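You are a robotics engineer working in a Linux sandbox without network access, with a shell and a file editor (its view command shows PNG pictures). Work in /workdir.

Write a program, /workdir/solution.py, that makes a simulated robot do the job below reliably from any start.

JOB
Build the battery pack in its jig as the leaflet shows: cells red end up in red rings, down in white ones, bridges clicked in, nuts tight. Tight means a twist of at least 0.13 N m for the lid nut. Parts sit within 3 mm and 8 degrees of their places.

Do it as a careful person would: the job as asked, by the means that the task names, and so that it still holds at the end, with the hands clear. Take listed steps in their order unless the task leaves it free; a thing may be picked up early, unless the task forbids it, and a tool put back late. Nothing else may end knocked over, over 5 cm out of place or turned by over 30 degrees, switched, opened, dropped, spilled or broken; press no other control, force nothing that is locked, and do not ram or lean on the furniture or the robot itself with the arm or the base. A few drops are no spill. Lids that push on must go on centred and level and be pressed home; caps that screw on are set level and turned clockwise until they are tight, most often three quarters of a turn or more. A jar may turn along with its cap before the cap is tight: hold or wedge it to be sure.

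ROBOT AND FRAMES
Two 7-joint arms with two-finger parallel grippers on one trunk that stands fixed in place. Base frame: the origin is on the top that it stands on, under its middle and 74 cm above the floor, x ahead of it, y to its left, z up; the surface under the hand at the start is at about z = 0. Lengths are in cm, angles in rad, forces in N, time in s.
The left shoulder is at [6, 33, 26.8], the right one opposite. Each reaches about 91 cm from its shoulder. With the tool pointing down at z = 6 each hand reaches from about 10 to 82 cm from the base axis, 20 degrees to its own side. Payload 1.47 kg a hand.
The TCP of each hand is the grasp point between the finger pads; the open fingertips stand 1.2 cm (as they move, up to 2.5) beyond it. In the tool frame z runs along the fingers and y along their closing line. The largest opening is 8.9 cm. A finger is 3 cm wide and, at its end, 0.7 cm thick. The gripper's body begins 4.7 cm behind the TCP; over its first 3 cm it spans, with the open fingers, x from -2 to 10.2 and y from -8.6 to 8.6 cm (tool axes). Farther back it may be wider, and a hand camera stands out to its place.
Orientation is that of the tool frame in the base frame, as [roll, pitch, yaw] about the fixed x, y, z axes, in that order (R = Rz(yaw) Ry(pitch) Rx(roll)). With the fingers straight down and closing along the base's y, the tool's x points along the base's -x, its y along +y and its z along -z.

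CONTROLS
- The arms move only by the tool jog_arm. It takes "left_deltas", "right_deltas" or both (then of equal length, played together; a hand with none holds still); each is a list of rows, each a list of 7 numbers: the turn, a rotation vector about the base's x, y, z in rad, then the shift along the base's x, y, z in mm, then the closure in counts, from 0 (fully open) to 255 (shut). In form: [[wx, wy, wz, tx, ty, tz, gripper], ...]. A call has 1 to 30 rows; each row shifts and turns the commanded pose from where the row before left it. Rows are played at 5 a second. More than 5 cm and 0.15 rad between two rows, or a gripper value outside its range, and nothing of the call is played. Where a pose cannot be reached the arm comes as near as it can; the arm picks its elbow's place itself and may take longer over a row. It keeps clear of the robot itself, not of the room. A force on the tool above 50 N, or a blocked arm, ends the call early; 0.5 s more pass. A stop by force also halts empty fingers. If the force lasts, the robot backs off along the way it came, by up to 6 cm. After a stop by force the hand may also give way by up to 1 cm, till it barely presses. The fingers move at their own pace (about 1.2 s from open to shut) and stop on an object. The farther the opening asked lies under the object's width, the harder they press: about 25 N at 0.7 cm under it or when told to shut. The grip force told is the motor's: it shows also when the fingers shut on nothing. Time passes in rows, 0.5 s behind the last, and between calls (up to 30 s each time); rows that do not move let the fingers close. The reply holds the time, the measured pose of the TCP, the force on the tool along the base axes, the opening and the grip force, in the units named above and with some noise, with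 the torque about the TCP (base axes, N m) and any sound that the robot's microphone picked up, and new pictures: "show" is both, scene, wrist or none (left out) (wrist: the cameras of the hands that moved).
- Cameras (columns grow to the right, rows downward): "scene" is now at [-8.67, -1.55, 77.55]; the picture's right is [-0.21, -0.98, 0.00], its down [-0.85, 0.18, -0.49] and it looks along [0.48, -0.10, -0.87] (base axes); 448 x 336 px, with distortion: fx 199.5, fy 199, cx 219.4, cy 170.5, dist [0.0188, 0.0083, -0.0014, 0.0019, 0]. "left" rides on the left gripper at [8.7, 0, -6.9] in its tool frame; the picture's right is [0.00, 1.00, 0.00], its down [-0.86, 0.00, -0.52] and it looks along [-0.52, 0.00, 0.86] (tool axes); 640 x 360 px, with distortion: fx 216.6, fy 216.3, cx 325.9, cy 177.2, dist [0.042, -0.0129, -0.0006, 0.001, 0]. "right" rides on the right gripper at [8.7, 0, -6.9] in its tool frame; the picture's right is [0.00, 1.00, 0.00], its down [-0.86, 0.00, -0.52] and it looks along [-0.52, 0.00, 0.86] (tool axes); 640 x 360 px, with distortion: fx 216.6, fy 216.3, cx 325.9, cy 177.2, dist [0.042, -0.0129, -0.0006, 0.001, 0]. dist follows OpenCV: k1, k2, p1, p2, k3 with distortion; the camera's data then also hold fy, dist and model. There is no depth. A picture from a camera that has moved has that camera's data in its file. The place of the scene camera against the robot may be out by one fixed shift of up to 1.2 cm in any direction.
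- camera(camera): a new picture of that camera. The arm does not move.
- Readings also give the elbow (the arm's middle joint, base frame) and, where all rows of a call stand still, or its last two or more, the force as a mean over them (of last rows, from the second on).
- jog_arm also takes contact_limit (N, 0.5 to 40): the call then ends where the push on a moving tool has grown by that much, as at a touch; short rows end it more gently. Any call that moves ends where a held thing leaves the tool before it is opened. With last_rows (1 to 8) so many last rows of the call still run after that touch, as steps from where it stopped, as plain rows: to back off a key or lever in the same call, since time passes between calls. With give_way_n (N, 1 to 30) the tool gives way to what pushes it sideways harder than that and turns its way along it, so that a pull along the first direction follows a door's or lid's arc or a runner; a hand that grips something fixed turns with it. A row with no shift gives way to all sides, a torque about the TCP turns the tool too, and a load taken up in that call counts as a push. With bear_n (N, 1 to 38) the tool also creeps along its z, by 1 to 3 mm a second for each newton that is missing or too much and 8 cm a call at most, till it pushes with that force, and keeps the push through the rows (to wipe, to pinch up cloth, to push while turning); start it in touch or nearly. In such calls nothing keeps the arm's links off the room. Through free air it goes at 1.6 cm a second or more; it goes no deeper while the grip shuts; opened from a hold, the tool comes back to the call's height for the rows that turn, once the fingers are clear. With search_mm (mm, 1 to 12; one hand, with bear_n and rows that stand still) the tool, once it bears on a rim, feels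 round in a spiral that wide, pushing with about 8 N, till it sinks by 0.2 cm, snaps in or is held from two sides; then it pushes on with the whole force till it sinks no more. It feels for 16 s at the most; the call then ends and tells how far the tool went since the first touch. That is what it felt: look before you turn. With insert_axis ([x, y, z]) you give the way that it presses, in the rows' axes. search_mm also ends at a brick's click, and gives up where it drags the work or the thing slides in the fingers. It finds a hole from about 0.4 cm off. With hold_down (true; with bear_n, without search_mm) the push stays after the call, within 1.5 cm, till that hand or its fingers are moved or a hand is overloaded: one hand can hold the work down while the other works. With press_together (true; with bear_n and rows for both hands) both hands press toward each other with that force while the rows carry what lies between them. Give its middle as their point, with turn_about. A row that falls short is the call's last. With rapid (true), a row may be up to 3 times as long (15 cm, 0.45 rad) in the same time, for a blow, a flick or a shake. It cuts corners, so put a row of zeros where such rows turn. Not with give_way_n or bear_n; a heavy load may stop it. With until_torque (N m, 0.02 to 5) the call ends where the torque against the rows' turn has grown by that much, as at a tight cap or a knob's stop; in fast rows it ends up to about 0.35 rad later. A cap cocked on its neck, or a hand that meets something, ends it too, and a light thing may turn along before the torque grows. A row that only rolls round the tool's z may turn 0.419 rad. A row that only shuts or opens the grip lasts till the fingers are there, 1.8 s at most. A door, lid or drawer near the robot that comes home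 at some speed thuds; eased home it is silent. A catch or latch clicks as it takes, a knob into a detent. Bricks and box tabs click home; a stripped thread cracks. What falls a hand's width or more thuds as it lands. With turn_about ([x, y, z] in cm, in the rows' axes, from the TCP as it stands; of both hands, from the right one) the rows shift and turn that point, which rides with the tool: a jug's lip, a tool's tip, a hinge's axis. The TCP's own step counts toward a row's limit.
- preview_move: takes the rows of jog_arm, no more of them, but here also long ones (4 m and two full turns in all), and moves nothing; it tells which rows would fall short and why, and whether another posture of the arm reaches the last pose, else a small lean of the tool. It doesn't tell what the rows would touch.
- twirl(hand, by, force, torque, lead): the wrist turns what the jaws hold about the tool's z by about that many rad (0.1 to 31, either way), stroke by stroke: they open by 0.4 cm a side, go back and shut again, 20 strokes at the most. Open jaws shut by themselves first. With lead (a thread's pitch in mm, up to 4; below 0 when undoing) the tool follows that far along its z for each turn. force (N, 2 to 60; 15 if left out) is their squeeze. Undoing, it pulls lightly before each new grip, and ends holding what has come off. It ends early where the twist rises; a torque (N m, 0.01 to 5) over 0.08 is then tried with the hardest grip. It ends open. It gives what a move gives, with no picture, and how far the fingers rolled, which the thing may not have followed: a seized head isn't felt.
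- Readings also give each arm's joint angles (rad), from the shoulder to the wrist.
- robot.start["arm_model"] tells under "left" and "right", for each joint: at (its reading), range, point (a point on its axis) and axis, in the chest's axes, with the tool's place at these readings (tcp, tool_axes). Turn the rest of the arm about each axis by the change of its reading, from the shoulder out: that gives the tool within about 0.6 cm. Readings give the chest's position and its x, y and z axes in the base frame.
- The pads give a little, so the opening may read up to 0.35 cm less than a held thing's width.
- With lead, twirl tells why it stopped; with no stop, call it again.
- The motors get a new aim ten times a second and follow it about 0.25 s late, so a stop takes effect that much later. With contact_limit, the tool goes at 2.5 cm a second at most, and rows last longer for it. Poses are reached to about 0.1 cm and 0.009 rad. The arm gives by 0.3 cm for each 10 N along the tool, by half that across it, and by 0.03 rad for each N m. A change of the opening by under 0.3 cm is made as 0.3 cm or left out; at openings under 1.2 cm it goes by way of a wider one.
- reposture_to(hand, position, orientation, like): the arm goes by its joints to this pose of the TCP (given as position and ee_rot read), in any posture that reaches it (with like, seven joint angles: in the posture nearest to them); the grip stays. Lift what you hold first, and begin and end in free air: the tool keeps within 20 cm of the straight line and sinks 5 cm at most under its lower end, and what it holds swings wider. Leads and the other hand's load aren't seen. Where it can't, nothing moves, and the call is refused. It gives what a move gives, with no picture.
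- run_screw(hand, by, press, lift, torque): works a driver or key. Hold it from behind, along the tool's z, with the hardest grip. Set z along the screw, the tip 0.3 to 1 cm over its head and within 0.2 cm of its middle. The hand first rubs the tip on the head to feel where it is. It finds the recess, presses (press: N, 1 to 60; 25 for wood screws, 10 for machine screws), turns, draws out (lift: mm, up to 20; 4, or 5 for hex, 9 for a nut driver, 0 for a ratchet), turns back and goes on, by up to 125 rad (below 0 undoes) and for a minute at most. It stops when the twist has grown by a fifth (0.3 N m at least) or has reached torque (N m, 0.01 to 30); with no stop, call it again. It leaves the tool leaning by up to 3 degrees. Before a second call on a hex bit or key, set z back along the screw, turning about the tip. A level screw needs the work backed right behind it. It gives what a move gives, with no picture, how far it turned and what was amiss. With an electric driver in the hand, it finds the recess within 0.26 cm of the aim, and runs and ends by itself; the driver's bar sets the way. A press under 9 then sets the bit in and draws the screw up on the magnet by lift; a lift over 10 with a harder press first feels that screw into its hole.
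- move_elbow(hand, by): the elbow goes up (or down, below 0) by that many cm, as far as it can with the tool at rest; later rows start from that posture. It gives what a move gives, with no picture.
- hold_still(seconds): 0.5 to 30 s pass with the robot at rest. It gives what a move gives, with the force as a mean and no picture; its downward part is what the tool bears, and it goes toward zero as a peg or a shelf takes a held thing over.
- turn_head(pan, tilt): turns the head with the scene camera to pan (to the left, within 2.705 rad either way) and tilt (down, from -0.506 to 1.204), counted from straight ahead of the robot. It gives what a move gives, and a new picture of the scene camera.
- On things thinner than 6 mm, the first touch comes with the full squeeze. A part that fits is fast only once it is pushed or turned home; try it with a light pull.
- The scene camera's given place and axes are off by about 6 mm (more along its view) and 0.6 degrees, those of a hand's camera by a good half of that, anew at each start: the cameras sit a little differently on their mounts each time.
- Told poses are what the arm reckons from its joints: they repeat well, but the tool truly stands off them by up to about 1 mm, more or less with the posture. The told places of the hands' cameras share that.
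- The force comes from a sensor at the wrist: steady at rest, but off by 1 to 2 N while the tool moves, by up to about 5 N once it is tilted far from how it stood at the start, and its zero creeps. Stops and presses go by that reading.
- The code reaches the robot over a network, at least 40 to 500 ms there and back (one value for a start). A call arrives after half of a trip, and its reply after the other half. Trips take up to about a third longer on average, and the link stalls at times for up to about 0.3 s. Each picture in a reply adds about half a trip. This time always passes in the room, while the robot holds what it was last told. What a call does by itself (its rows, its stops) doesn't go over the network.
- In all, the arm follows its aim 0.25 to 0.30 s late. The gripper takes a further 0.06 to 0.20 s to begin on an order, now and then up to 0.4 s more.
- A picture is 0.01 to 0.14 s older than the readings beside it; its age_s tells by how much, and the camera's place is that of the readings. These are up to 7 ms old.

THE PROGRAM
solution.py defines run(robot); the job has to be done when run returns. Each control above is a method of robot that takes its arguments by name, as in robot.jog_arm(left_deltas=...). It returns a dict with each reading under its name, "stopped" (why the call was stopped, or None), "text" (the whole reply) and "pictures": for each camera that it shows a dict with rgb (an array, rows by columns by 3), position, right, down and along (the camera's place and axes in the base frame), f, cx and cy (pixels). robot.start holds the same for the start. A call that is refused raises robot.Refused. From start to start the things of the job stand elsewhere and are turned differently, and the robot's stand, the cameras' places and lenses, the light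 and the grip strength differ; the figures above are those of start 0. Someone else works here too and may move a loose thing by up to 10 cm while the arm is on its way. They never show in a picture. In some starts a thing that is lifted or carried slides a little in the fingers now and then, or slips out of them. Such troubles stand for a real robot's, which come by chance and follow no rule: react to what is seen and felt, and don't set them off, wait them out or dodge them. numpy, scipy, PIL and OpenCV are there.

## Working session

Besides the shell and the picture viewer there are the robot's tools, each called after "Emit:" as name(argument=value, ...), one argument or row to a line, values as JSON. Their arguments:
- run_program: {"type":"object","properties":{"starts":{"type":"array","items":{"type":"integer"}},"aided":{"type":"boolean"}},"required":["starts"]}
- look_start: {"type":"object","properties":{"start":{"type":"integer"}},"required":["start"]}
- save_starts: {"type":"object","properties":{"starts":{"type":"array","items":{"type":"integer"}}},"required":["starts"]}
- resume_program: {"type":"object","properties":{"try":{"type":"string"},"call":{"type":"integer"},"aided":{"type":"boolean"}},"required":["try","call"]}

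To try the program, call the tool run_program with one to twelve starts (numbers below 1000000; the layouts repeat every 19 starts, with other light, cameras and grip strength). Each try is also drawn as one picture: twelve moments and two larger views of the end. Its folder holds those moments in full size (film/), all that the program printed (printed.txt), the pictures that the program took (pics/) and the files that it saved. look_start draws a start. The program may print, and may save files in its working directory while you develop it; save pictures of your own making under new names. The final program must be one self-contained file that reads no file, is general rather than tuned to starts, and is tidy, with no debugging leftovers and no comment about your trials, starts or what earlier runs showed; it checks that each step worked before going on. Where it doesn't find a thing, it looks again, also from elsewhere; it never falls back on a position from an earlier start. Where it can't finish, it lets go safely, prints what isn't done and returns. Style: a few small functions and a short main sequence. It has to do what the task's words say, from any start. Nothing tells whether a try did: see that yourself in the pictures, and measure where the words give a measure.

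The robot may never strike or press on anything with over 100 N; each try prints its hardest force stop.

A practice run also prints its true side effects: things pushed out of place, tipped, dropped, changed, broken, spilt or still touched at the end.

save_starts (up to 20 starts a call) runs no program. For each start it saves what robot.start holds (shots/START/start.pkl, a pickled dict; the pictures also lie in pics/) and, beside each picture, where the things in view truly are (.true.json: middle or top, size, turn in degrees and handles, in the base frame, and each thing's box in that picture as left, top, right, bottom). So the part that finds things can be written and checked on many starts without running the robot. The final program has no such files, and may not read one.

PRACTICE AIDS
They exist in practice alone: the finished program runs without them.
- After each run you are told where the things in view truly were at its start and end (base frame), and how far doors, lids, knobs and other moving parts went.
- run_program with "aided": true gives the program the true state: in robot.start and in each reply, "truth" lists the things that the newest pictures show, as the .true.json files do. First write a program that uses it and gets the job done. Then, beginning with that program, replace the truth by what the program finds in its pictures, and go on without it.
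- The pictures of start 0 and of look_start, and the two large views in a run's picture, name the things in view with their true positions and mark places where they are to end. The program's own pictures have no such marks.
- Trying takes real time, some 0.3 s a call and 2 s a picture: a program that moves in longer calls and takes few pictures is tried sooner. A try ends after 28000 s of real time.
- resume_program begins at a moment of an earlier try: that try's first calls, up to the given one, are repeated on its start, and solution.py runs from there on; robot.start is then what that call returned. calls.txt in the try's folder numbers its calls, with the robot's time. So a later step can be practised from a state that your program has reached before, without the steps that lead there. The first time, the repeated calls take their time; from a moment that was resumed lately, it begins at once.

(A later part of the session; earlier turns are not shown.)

Emit:
run_program(
  starts=[190,191,192,193,194,197,199,200,201,206,207,208],
)

```text
start 190: the program ran to its end; ended at 792 s after 242 calls; force stops 0; side effects: none; picture: runs/026_start190/film.png
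truly, at the start (base frame, cm): pack cell middle [25.2, 19.0, 4.1], turned 61.0 degrees; pack cell middle [27.3, 12.5, 4.1], turned -90.0 degrees; pack cell middle [27.3, 8.0, 4.1], turned -90.0 degrees; pack cell middle [32.8, 17.0, 4.1], turned -90.0 degrees; pack cell middle [32.8, 12.5, 4.1], turned -90.0 degrees; pack cell middle [32.8, 8.0, 4.1], turned -90.0 degrees; upper cell holder middle [39.0, 10.4, 2.1], turned 84.0 degrees; protection board middle [32.3, -31.1, 2.3], turned 76.0 degrees; pack lid middle [43.9, -20.8, 1.5], turned -101.0 degrees; contact bridge middle [31.2, -14.6, 1.5], turned -136.0 degrees; contact bridge middle [22.3, -10.8, 1.5], turned -168.0 degrees; contact bridge middle [24.0, -33.0, 1.5], turned -73.0 degrees; lid nut middle [45.4, -4.5, 1.5], turned -10.0 degrees; lid nut middle [41.7, -7.1, 1.5], turned -90.0 degrees; lower cell holder middle [33.5, -4.5, 6.1], turned -90.0 degrees; battery assembly jig middle [33.5, -4.5, 1.1], turned -90.0 degrees
truly, at the end (base frame, cm): pack cell middle [35.2, -4.5, 4.5], turned 14.0 degrees; pack cell middle [35.3, -7.1, 4.5], turned -94.0 degrees; pack cell middle [35.3, -1.9, 4.5], turned -118.0 degrees; pack cell middle [31.8, -7.1, 4.4], turned -105.0 degrees; upper cell holder middle [33.5, -4.5, 7.9], turned 90.0 degrees; protection board middle [33.5, -4.5, 10.3], turned -90.0 degrees; pack lid middle [33.5, -4.5, 10.1], turned -90.0 degrees; lid nut middle [33.5, 0.7, 11.5], turned 50.0 degrees; lid nut middle [33.5, -9.7, 11.5], turned 135.0 degrees; red work t-shirt middle [32.7, -51.2, 4.4], its own corners (two of the hem, then the upper outer ends) [[23.4, -52.0, 0.3], [33.7, -49.4, 0.2], [24.6, -63.7, 1.2], [25.9, -45.3, 0.1]], the middle of its top edge [43.6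, -54.3, 0.4], 12% lying open
The pack is built.

start 191: the program ran to its end; ended at 883 s after 236 calls; force stops 0; side effects: none; picture: runs/026_start191/film.png
truly, at the start (base frame, cm): pack cell middle [22.2, 15.3, 4.1], turned 105.0 degrees; pack cell middle [27.3, 7.5, 4.1], turned -90.0 degrees; pack cell middle [27.3, 3.0, 4.1], turned -90.0 degrees; pack cell middle [32.8, 12.0, 4.1], turned -90.0 degrees; pack cell middle [32.8, 7.5, 4.1], turned -90.0 degrees; pack cell middle [32.8, 3.0, 4.1], turned -90.0 degrees; upper cell holder middle [43.7, 16.8, 2.1], turned -175.0 degrees; protection board middle [34.3, -26.5, 2.9], turned -90.0 degrees; pack lid middle [42.1, -33.9, 1.5], turned -96.0 degrees; contact bridge middle [23.5, -17.4, 1.5], turned 42.0 degrees; contact bridge middle [7.5, -14.4, 0.7], turned -129.0 degrees; contact bridge middle [29.1, -35.0, 1.5], turned -28.0 degrees; lid nut middle [42.9, -6.2, 1.5], turned 158.0 degrees; lid nut middle [44.2, -15.9, 1.5], turned 116.0 degrees; lower cell holder middle [33.5, -9.5, 6.1], turned -90.0 degrees; battery assembly jig middle [33.5, -9.5, 1.1], turned -90.0 degrees
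truly, at the end (base frame, cm): pack cell middle [35.3, -9.5, 4.5], turned 77.0 degrees; pack cell middle [31.8, -9.5, 4.5], turned -78.0 degrees; pack cell middle [35.3, -6.9, 4.5], turned -103.0 degrees; pack cell middle [31.8, -12.1, 4.5], turned -105.0 degrees; pack cell middle [35.3, -12.1, 4.5], turned -107.0 degrees; upper cell holder middle [33.6, -9.5, 8.0], turned 90.0 degrees; protection board middle [33.6, -9.5, 10.3], turned -90.0 degrees; pack lid middle [33.6, -9.5, 10.1], turned -89.0 degrees; contact bridge middle [33.6, -6.9, 8.4], turned 90.0 degrees; contact bridge middle [33.6, -9.5, 8.4], turned 90.0 degrees; lid nut middle [33.6, -14.7, 11.5], turned 41.0 degrees; lid nut middle [33.5, -4.3, 11.5], turned -153.0 degrees; red work t-shirt middle [32.7, -56.2, 4.4], its own corners (two of the hem, then the upper outer ends) [[23.4, -57.0, 0.3], [33.7, -54.4, 0.2], [24.6, -68.7, 1.2], [25.9, -50.3, 0.1]], the middle of its top edge [43.6, -59.3, 0.4], 12% lying open
The pack is built.

start 192: the program ran to its end; ended at 910 s after 269 calls; force stops 0; side effects: none; picture: runs/026_start192/film.png
truly, at the start (base frame, cm): pack cell middle [19.0, 25.0, 0.9], turned 0.0 degrees; pack cell middle [22.3, 7.5, 4.1], turned -90.0 degrees; pack cell middle [22.3, 3.0, 4.1], turned -90.0 degrees; pack cell middle [27.8, 12.0, 4.1], turned -90.0 degrees; pack cell middle [27.8, 7.5, 4.1], turned -90.0 degrees; pack cell middle [27.8, 3.0, 4.1], turned -90.0 degrees; upper cell holder middle [37.4, 18.3, 2.1], turned -98.0 degrees; protection board middle [29.5, -38.3, 1.9], turned 93.0 degrees; pack lid middle [36.5, -26.5, 1.5], turned -90.0 degrees; contact bridge middle [19.9, -22.8, 1.5], turned -166.0 degrees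; contact bridge middle [8.8, -13.7, 0.7], turned 134.0 degrees; contact bridge middle [24.4, -37.0, 1.5], turned 77.0 degrees; lid nut middle [34.6, -1.2, 1.5], turned -77.0 degrees; lid nut middle [35.1, -16.2, 1.5], turned -151.0 degrees; battery pack leaflet middle [55.8, -6.2, 13.3], turned -97.0 degrees; lower cell holder middle [28.5, -9.5, 6.1], turned -90.0 degrees
truly, at the end (base frame, cm): pack cell middle [30.3, -9.5, 4.4], turned -91.0 degrees; pack cell middle [30.3, -6.9, 4.5], turned -94.0 degrees; pack cell middle [30.3, -12.1, 4.4], turned -107.0 degrees; upper cell holder middle [28.5, -9.5, 8.0], turned -90.0 degrees; protection board middle [28.6, -9.4, 10.3], turned -90.0 degrees; pack lid middle [28.6, -9.5, 10.1], turned -90.0 degrees; contact bridge middle [28.5, -9.5, 8.4], turned -90.0 degrees; contact bridge middle [28.6, -12.1, 8.4], turned 90.0 degrees; contact bridge middle [28.5, -6.9, 8.4], turned 90.0 degrees; lid nut middle [28.5, -4.3, 11.5], turned 56.0 degrees; lid nut middle [28.5, -14.7, 11.5], turned 105.0 degrees; red work t-shirt middle [27.7, -56.2, 4.4], its own corners (two of the hem, then the upper outer ends) [[18.4, -57.0, 0.3], [28.7, -54.4, 0.2], [19.6, -68.7, 1.2], [20.9, -50.3, 0.1]], the middle of its top edge [38.6, -59.4, 0.4], 12% lying open; yellow bench cloth middle [48.8, 59.5, 2.4], its own corners [[55.2, 62.3, 0.2], [55.7, 53.5, 2.1], [42.9, 52.1, 1.4], [55.3, 70.6, 0.1]], 17% lying open
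The pack is built.

start 193: the program ran to its end; ended at 1001 s after 268 calls; force stops 0; side effects: none; picture: runs/026_start193/film.png
truly, at the start (base frame, cm): pack cell middle [11.5, 19.0, 0.9], turned 89.0 degrees; pack cell middle [22.3, 12.5, 4.1], turned -90.0 degrees; pack cell middle [22.3, 8.0, 4.1], turned -90.0 degrees; pack cell middle [27.8, 17.0, 4.1], turned -90.0 degrees; pack cell middle [27.8, 12.5, 4.1], turned -90.0 degrees; pack cell middle [27.8, 8.0, 4.1], turned -90.0 degrees; upper cell holder middle [33.8, 16.3, 2.1], turned 87.0 degrees; protection board middle [29.0, -20.2, 2.5], turned 15.0 degrees; pack lid middle [36.5, -30.9, 1.4], turned -91.0 degrees; contact bridge middle [21.8, -29.3, 1.5], turned -16.0 degrees; contact bridge middle [17.4, -11.5, 1.3], turned -87.0 degrees; contact bridge middle [22.4, -1.5, 1.5], turned 27.0 degrees; lid nut middle [38.1, -11.2, 1.5], turned -26.0 degrees; lid nut middle [34.3, -2.7, 1.5], turned 159.0 degrees; battery pack leaflet middle [54.5, -1.7, 13.3], turned -85.0 degrees; lower cell holder middle [28.5, -4.5, 6.1], turned -90.0 degrees
truly, at the end (base frame, cm): pack cell middle [30.3, -4.5, 4.5], turned 172.0 degrees; pack cell middle [26.8, -1.9, 4.4], turned -90.0 degrees; pack cell middle [30.3, -1.9, 4.5], turned -93.0 degrees; pack cell middle [30.3, -7.1, 4.5], turned -107.0 degrees; pack cell middle [26.8, -7.1, 4.4], turned -103.0 degrees; pack cell middle [26.8, -4.5, 4.4], turned -89.0 degrees; upper cell holder middle [28.6, -4.5, 7.9], turned 90.0 degrees; protection board middle [28.6, -4.5, 10.3], turned -90.0 degrees; pack lid middle [28.6, -4.6, 10.1], turned -90.0 degrees; contact bridge middle [28.5, -4.5, 8.4], turned 90.0 degrees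; contact bridge middle [28.6, -1.9, 8.4], turned -90.0 degrees; lid nut middle [28.5, 0.7, 11.5], turned -13.0 degrees; lid nut middle [28.5, -9.7, 11.5], turned 40.0 degrees; red work t-shirt middle [27.7, -51.2, 4.4], its own corners (two of the hem, then the upper outer ends) [[18.3, -52.0, 0.3], [28.7, -49.4, 0.2], [19.6, -63.7, 1.2], [20.9, -45.3, 0.1]], the middle of its top edge [38.6, -54.4, 0.4], 12% lying open; yellow bench cloth middle [48.8, 64.5, 2.4], its own corners [[55.2, 67.3, 0.2], [55.7, 58.5, 2.1], [42.9, 57.1, 1.4], [55.3, 75.6, 0.1]], 17% lying open
The pack is built.

start 194: the program ran to its end; ended at 1216 s after 325 calls; force stops 0; side effects: none; picture: runs/026_start194/film.png
truly, at the start (base frame, cm): pack cell middle [21.8, 30.5, 4.1], turned -81.0 degrees; pack cell middle [22.3, 22.5, 4.1], turned -90.0 degrees; pack cell middle [22.3, 18.0, 4.1], turned -90.0 degrees; pack cell middle [27.8, 27.0, 4.1], turned -90.0 degrees; pack cell middle [27.8, 22.5, 4.1], turned -90.0 degrees; pack cell middle [27.8, 18.0, 4.1], turned -90.0 degrees; upper cell holder middle [35.7, 23.5, 2.1], turned -90.0 degrees; protection board middle [29.3, -11.5, 2.9], turned -90.0 degrees; pack lid middle [36.5, -11.5, 1.5], turned -90.0 degrees; contact bridge middle [16.0, -4.0, 1.2], turned -138.0 degrees; contact bridge middle [19.6, 2.9, 1.5], turned 178.0 degrees; contact bridge middle [15.7, -19.3, 1.2], turned 122.0 degrees; lid nut middle [34.9, 8.4, 1.5], turned 149.0 degrees; lid nut middle [34.8, -0.7, 1.5], turned 75.0 degrees; battery pack leaflet middle [57.3, 3.8, 13.3], turned -88.0 degrees; lower cell holder middle [28.5, 5.5, 6.1], turned -90.0 degrees
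truly, at the end (base frame, cm): pack cell middle [26.8, 2.9, 4.5], turned 0.0 degrees; pack cell middle [30.3, 2.9, 4.4], turned -102.0 degrees; pack cell middle [26.8, 8.1, 4.5], turned -104.0 degrees; pack cell middle [26.8, 5.5, 4.5], turned -89.0 degrees; upper cell holder middle [28.6, 5.5, 8.0], turned -89.0 degrees; protection board middle [28.6, 5.6, 10.3], turned -90.0 degrees; pack lid middle [28.6, 5.6, 10.1], turned -90.0 degrees; lid nut middle [28.6, 0.3, 11.5], turned 26.0 degrees; lid nut middle [28.5, 10.7, 11.5], turned 112.0 degrees; red work t-shirt middle [27.7, -41.2, 4.4], its own corners (two of the hem, then the upper outer ends) [[18.4, -42.0, 0.3], [28.7, -39.4, 0.2], [19.6, -53.7, 1.2], [20.9, -35.3, 0.1]], the middle of its top edge [38.6, -44.4, 0.4], 12% lying open; yellow bench cloth middle [48.7, 74.5, 2.4], its own corners [[55.2, 77.3, 0.2], [55.7, 68.5, 2.1], [42.9, 67.1, 1.4], [55.3, 85.6, 0.1]], 17% lying open
Trying again: the fingers missed the upper holder.
Trying again: the arm fell short of a pose.
Trying again: the arm fell short of a pose.
Trying again: a bridge did not click in.
The pack is built.

start 197: the program ran to its end; ended at 1032 s after 305 calls; force stops 0; side effects: none; picture: runs/026_start197/film.png
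truly, at the start (base frame, cm): pack cell middle [22.6, 33.2, 4.1], turned 140.0 degrees; pack cell middle [27.3, 22.5, 4.1], turned -90.0 degrees; pack cell middle [27.3, 18.0, 4.1], turned -90.0 degrees; pack cell middle [32.8, 27.0, 4.1], turned -90.0 degrees; pack cell middle [32.8, 22.5, 4.1], turned -90.0 degrees; pack cell middle [32.8, 18.0, 4.1], turned -90.0 degrees; upper cell holder middle [40.5, 31.5, 2.1], turned -111.0 degrees; protection board middle [34.3, -11.5, 2.9], turned -90.0 degrees; pack lid middle [43.9, -8.8, 1.5], turned -101.0 degrees; contact bridge middle [25.5, -12.0, 1.5], turned 25.0 degrees; contact bridge middle [21.8, -20.8, 1.2], turned 55.0 degrees; contact bridge middle [16.0, 6.6, 0.7], turned 27.0 degrees; lid nut middle [47.2, 2.8, 0.7], turned 179.0 degrees; lid nut middle [41.7, 2.9, 1.5], turned -90.0 degrees; lower cell holder middle [33.5, 5.5, 6.1], turned -90.0 degrees; battery pack leaflet middle [60.1, 6.0, 13.3], turned -89.0 degrees
truly, at the end (base frame, cm): pack cell middle [35.3, 5.4, 4.4], turned 53.0 degrees; pack cell middle [31.8, 2.9, 4.4], turned -113.0 degrees; pack cell middle [35.3, 2.9, 4.4], turned -108.0 degrees; pack cell middle [35.3, 8.0, 4.5], turned -120.0 degrees; pack cell middle [31.8, 5.5, 4.5], turned -104.0 degrees; upper cell holder middle [33.6, 5.5, 8.0], turned -90.0 degrees; protection board middle [33.5, 5.5, 10.3], turned -90.0 degrees; pack lid middle [33.5, 5.4, 10.1], turned -90.0 degrees; contact bridge middle [33.6, 2.9, 8.4], turned -90.0 degrees; lid nut middle [33.5, 0.3, 11.5], turned 47.0 degrees; lid nut middle [33.5, 10.7, 11.5], turned 32.0 degrees; red work t-shirt middle [32.7, -41.2, 4.4], its own corners (two of the hem, then the upper outer ends) [[23.3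, -42.0, 0.3], [33.7, -39.4, 0.2], [24.6, -53.7, 1.2], [25.9, -35.3, 0.1]], the middle of its top edge [43.6, -44.4, 0.4], 12% lying open
Trying again: the fingers missed the bridge.
Trying again: the arm fell short of a pose.
The pack is built.

start 199: the program ran to its end; ended at 1181 s after 308 calls; force stops 0; side effects: none; picture: runs/026_start199/film.png
truly, at the start (base frame, cm): pack cell middle [7.5, 18.0, 3.3], turned 131.0 degrees; pack cell middle [22.3, 12.5, 4.1], turned -90.0 degrees; pack cell middle [22.3, 8.0, 4.1], turned -90.0 degrees; pack cell middle [27.8, 17.0, 4.1], turned -90.0 degrees; pack cell middle [27.8, 12.5, 4.1], turned -90.0 degrees; pack cell middle [27.8, 8.0, 4.1], turned -90.0 degrees; upper cell holder middle [38.8, 12.8, 2.1], turned 83.0 degrees; protection board middle [26.8, -23.7, 2.7], turned 79.0 degrees; pack lid middle [38.4, -25.7, 1.5], turned 71.0 degrees; contact bridge middle [19.6, -9.7, 1.5], turned 12.0 degrees; contact bridge middle [1.3, -20.4, 0.7], turned -73.0 degrees; contact bridge middle [22.8, -3.2, 1.5], turned 174.0 degrees; lid nut middle [41.2, -7.1, 1.0], turned 5.0 degrees; lid nut middle [34.9, -5.5, 1.5], turned -101.0 degrees; battery pack leaflet middle [57.9, -9.0, 13.3], turned -90.0 degrees; lower cell holder middle [28.5, -4.5, 6.1], turned -90.0 degrees
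truly, at the end (base frame, cm): pack cell middle [26.8, -1.8, 4.5], turned -91.0 degrees; pack cell middle [26.8, -4.4, 4.5], turned -78.0 degrees; pack cell middle [26.8, -7.0, 4.5], turned -103.0 degrees; upper cell holder middle [28.6, -4.5, 7.9], turned 90.0 degrees; protection board middle [28.6, -4.5, 10.3], turned -90.0 degrees; pack lid middle [28.5, -4.5, 10.1], turned -90.0 degrees; lid nut middle [28.5, -9.7, 11.5], turned 102.0 degrees; lid nut middle [28.5, 0.7, 11.5], turned -102.0 degrees; red work t-shirt middle [27.7, -51.2, 4.4], its own corners (two of the hem, then the upper outer ends) [[18.3, -52.0, 0.3], [28.7, -49.4, 0.2], [19.6, -63.7, 1.2], [20.9, -45.3, 0.1]], the middle of its top edge [38.6, -54.4, 0.4], 12% lying open; yellow bench cloth middle [48.8, 64.5, 2.4], its own corners [[55.2, 67.3, 0.2], [55.7, 58.5, 2.1], [42.9, 57.1, 1.4], [55.3, 75.6, 0.1]], 17% lying open
Trying again: the fingers missed the bridge.
Trying again: stopped in row 14 (left hand): the force on the tool changed by as much as was asked.
The pack is built.

start 200: the program ran to its end; ended at 999 s after 273 calls; force stops 0; side effects: none; picture: runs/026_start200/film.png
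truly, at the start (base frame, cm): pack cell middle [21.1, 23.9, 4.1], turned -75.0 degrees; pack cell middle [22.3, 12.5, 4.1], turned -90.0 degrees; pack cell middle [22.3, 8.0, 4.1], turned -90.0 degrees; pack cell middle [27.8, 17.0, 4.1], turned -90.0 degrees; pack cell middle [27.8, 12.5, 4.1], turned -90.0 degrees; pack cell middle [27.8, 8.0, 4.1], turned -90.0 degrees; upper cell holder middle [38.1, 23.0, 2.1], turned 166.0 degrees; protection board middle [28.0, -23.8, 2.9], turned 69.0 degrees; pack lid middle [37.7, -23.5, 1.5], turned -76.0 degrees; contact bridge middle [17.5, -26.5, 1.3], turned 109.0 degrees; contact bridge middle [6.9, -20.1, 0.7], turned -80.0 degrees; contact bridge middle [19.8, -5.2, 1.5], turned -103.0 degrees; lid nut middle [36.7, -1.9, 1.5], turned -90.0 degrees; lid nut middle [36.7, -7.1, 1.5], turned -90.0 degrees; battery pack leaflet middle [55.5, -5.1, 13.3], turned -90.0 degrees; lower cell holder middle [28.5, -4.5, 6.1], turned -90.0 degrees
truly, at the end (base frame, cm): upper cell holder middle [28.6, -4.5, 7.9], turned 90.0 degrees; protection board middle [28.6, -4.5, 10.3], turned -90.0 degrees; pack lid middle [28.5, -4.5, 10.1], turned -90.0 degrees; lid nut middle [28.5, -9.7, 11.5], turned 143.0 degrees; lid nut middle [28.5, 0.7, 11.5], turned -15.0 degrees; red work t-shirt middle [27.7, -51.2, 4.4], its own corners (two of the hem, then the upper outer ends) [[18.4, -52.0, 0.3], [28.7, -49.4, 0.2], [19.6, -63.7, 1.2], [20.9, -45.3, 0.1]], the middle of its top edge [38.6, -54.4, 0.4], 12% lying open; yellow bench cloth middle [48.7, 64.5, 2.4], its own corners [[55.2, 67.3, 0.2], [55.7, 58.5, 2.1], [42.9, 57.1, 1.4], [55.3, 75.6, 0.1]], 17% lying open
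The pack is built.

start 201: the program ran to its end; ended at 1003 s after 271 calls; force stops 0; side effects: none; picture: runs/026_start201/film.png
truly, at the start (base frame, cm): pack cell middle [12.0, 20.2, 3.3], turned -12.0 degrees; pack cell middle [27.3, 17.5, 4.1], turned -90.0 degrees; pack cell middle [27.3, 13.0, 4.1], turned -90.0 degrees; pack cell middle [32.8, 22.0, 4.1], turned -90.0 degrees; pack cell middle [32.8, 17.5, 4.1], turned -90.0 degrees; pack cell middle [32.8, 13.0, 4.1], turned -90.0 degrees; upper cell holder middle [42.4, 22.7, 2.1], turned 80.0 degrees; protection board middle [34.3, -16.5, 2.9], turned -90.0 degrees; pack lid middle [41.5, -16.5, 1.5], turned -90.0 degrees; contact bridge middle [19.3, -20.1, 0.9], turned 106.0 degrees; contact bridge middle [24.1, -15.2, 1.5], turned 72.0 degrees; contact bridge middle [26.1, 2.7, 1.5], turned 170.0 degrees; lid nut middle [42.0, 7.3, 1.5], turned -93.0 degrees; lid nut middle [39.2, -7.1, 1.5], turned 99.0 degrees; lower cell holder middle [33.5, 0.5, 6.1], turned -90.0 degrees; battery assembly jig middle [33.5, 0.5, 1.1], turned -90.0 degrees
truly, at the end (base frame, cm): pack cell middle [35.3, 0.5, 4.5], turned -28.0 degrees; pack cell middle [35.3, -2.1, 4.5], turned -123.0 degrees; pack cell middle [35.3, 3.1, 4.5], turned -119.0 degrees; pack cell middle [31.8, -2.1, 4.4], turned -105.0 degrees; upper cell holder middle [33.5, 0.5, 7.9], turned 90.0 degrees; protection board middle [33.5, 0.6, 10.3], turned -90.0 degrees; pack lid middle [33.5, 0.5, 10.1], turned -90.0 degrees; contact bridge middle [33.5, -2.1, 8.4], turned 90.0 degrees; lid nut middle [33.5, 5.7, 11.5], turned -15.0 degrees; lid nut middle [33.5, -4.7, 11.5], turned 6.0 degrees; red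 work t-shirt middle [32.7, -46.2, 4.4], its own corners (two of the hem, then the upper outer ends) [[23.4, -47.0, 0.3], [33.7, -44.4, 0.2], [24.6, -58.7, 1.2], [25.9, -40.3, 0.1]], the middle of its top edge [43.6, -49.3, 0.4], 12% lying open
Trying again: the fingers missed the bridge.
The pack is built.

start 206: the program ran to its end; ended at 1127 s after 311 calls; force stops 0; side effects: none; picture: runs/026_start206/film.png
truly, at the start (base frame, cm): pack cell middle [20.0, 26.6, 4.1], turned -64.0 degrees; pack cell middle [22.3, 22.5, 4.1], turned -90.0 degrees; pack cell middle [22.3, 18.0, 4.1], turned -90.0 degrees; pack cell middle [27.8, 27.0, 4.1], turned -90.0 degrees; pack cell middle [27.8, 22.5, 4.1], turned -90.0 degrees; pack cell middle [27.8, 18.0, 4.1], turned -90.0 degrees; upper cell holder middle [15.8, 11.2, 2.0], turned -171.0 degrees; protection board middle [29.3, -16.6, 2.8], turned -91.0 degrees; pack lid middle [36.5, -11.5, 1.5], turned -90.0 degrees; contact bridge middle [14.7, -13.9, 0.7], turned 19.0 degrees; contact bridge middle [25.9, -6.6, 1.5], turned -60.0 degrees; contact bridge middle [18.7, -20.3, 1.5], turned -41.0 degrees; lid nut middle [40.3, 8.1, 1.5], turned -93.0 degrees; lid nut middle [36.7, 2.9, 1.5], turned -90.0 degrees; battery pack leaflet middle [57.2, 4.4, 13.3], turned -93.0 degrees; lower cell holder middle [28.5, 5.5, 6.1], turned -90.0 degrees
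truly, at the end (base frame, cm): pack cell middle [26.8, 2.9, 4.5], turned -1.0 degrees; pack cell middle [26.8, 8.1, 4.5], turned -105.0 degrees; pack cell middle [26.8, 5.5, 4.5], turned -90.0 degrees; upper cell holder middle [28.6, 5.5, 8.0], turned 90.0 degrees; protection board middle [28.6, 5.5, 10.3], turned -89.0 degrees; pack lid middle [28.6, 5.5, 10.1], turned -90.0 degrees; lid nut middle [28.5, 10.7, 11.5], turned -84.0 degrees; lid nut middle [28.6, 0.3, 11.5], turned 139.0 degrees; red work t-shirt middle [27.7, -41.2, 4.4], its own corners (two of the hem, then the upper outer ends) [[18.3, -42.0, 0.3], [28.7, -39.4, 0.2], [19.6, -53.7, 1.2], [20.9, -35.3, 0.1]], the middle of its top edge [38.6, -44.4, 0.4], 12% lying open; yellow bench cloth middle [48.8, 74.5, 2.4], its own corners [[55.2, 77.3, 0.2], [55.7, 68.5, 2.1], [42.9, 67.1, 1.4], [55.3, 85.6, 0.1]], 17% lying open
Trying again: stopped in row 14 (right hand): the held thing left the tool.
The pack is built.

start 207: the program ran to its end; ended at 1045 s after 290 calls; force stops 0; side effects: none; picture: runs/026_start207/film.png
truly, at the start (base frame, cm): pack cell middle [14.4, 9.5, 3.3], turned 157.0 degrees; pack cell middle [27.3, 7.5, 4.1], turned -90.0 degrees; pack cell middle [27.3, 3.0, 4.1], turned -90.0 degrees; pack cell middle [32.8, 12.0, 4.1], turned -90.0 degrees; pack cell middle [32.8, 7.5, 4.1], turned -90.0 degrees; pack cell middle [32.8, 3.0, 4.1], turned -90.0 degrees; upper cell holder middle [40.6, 13.4, 2.1], turned 109.0 degrees; protection board middle [34.3, -26.5, 2.9], turned -90.0 degrees; pack lid middle [43.4, -32.5, 1.5], turned -80.0 degrees; contact bridge middle [24.9, -11.0, 1.5], turned -50.0 degrees; contact bridge middle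 [27.9, -32.3, 1.5], turned -45.0 degrees; contact bridge middle [19.3, -30.2, 0.7], turned -157.0 degrees; lid nut middle [39.6, -3.8, 1.5], turned 153.0 degrees; lid nut middle [41.4, -18.0, 1.5], turned 30.0 degrees; lower cell holder middle [33.5, -9.5, 6.1], turned -90.0 degrees; battery assembly jig middle [33.5, -9.5, 1.1], turned -90.0 degrees
truly, at the end (base frame, cm): pack cell middle [35.3, -9.5, 4.5], turned 158.0 degrees; pack cell middle [31.8, -6.9, 4.4], turned -90.0 degrees; pack cell middle [31.8, -9.5, 4.4], turned -69.0 degrees; pack cell middle [35.3, -12.1, 4.5], turned -108.0 degrees; pack cell middle [31.8, -12.1, 4.4], turned -105.0 degrees; upper cell holder middle [33.6, -9.5, 7.9], turned 90.0 degrees; protection board middle [33.6, -9.5, 10.3], turned -90.0 degrees; pack lid middle [33.5, -9.5, 10.1], turned -91.0 degrees; lid nut middle [33.5, -14.7, 11.5], turned 56.0 degrees; lid nut middle [33.5, -4.3, 11.5], turned 61.0 degrees; red work t-shirt middle [32.7, -56.2, 4.4], its own corners (two of the hem, then the upper outer ends) [[23.3, -57.0, 0.3], [33.7, -54.4, 0.2], [24.6, -68.7, 1.2], [25.9, -50.3, 0.1]], the middle of its top edge [43.6, -59.4, 0.4], 12% lying open
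Trying again: stopped in row 14 (right hand): the force on the tool changed by as much as was asked.
Trying again: stopped in row 15 (left hand): the force on the tool changed by as much as was asked.
The pack is built.

start 208: the program ran to its end; ended at 968 s after 258 calls; force stops 0; side effects: none; picture: runs/026_start208/film.png
truly, at the start (base frame, cm): pack cell middle [26.3, 30.3, 4.1], turned 65.0 degrees; pack cell middle [27.3, 17.5, 4.1], turned -90.0 degrees; pack cell middle [27.3, 13.0, 4.1], turned -90.0 degrees; pack cell middle [32.8, 22.0, 4.1], turned -90.0 degrees; pack cell middle [32.8, 17.5, 4.1], turned -90.0 degrees; pack cell middle [32.8, 13.0, 4.1], turned -90.0 degrees; upper cell holder middle [42.1, 15.4, 2.1], turned 127.0 degrees; protection board middle [34.3, -16.5, 2.9], turned -90.0 degrees; pack lid middle [41.5, -16.5, 1.5], turned -90.0 degrees; contact bridge middle [14.5, -14.0, 0.7], turned -29.0 degrees; contact bridge middle [20.0, -0.5, 0.7], turned -179.0 degrees; contact bridge middle [21.8, -23.9, 1.2], turned -68.0 degrees; lid nut middle [43.0, 2.7, 1.5], turned 86.0 degrees; lid nut middle [42.9, -5.3, 1.5], turned -56.0 degrees; lower cell holder middle [33.5, 0.5, 6.1], turned -90.0 degrees; battery pack leaflet middle [60.2, 3.8, 13.3], turned -91.0 degrees
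truly, at the end (base frame, cm): pack cell middle [35.3, 0.5, 4.5], turned -10.0 degrees; pack cell middle [35.3, 3.1, 4.5], turned -90.0 degrees; pack cell middle [35.3, -2.1, 4.5], turned -119.0 degrees; pack cell middle [31.8, -2.1, 4.4], turned -102.0 degrees; pack cell middle [31.8, 0.5, 4.4], turned -92.0 degrees; upper cell holder middle [33.6, 0.5, 7.9], turned 90.0 degrees; protection board middle [33.6, 0.5, 10.3], turned -90.0 degrees; pack lid middle [33.5, 0.5, 10.1], turned -90.0 degrees; contact bridge middle [33.6, -2.1, 8.4], turned -91.0 degrees; lid nut middle [33.5, -4.7, 11.5], turned -15.0 degrees; lid nut middle [33.5, 5.7, 11.5], turned -18.0 degrees; red work t-shirt middle [32.7, -46.2, 4.4], its own corners (two of the hem, then the upper outer ends) [[23.3, -47.0, 0.3], [33.7, -44.4, 0.2], [24.6, -58.7, 1.2], [25.9, -40.3, 0.1]], the middle of its top edge [43.6, -49.4, 0.4], 12% lying open
The pack is built.
```

```bash
cd /workdir && ls runs | tail -15 && ls runs/026_start206 && md5sum solution.py && wc -l solution.py && cat runs/026_start206/printed.txt
```

```text
025_start2020
025_start2023
025_start3009
026_start190
026_start191
026_start192
026_start193
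026_start194
026_start197
026_start199
026_start200
026_start201
026_start206
026_start207
026_start208
calls.txt
film
film.png
pics
printed.txt
solution.py
b66e45306b2bf393ec24b69d5b29a4fa  solution.py
1874 solution.py
Trying again: stopped in row 14 (right hand): the held thing left the tool.
The pack is built.
```

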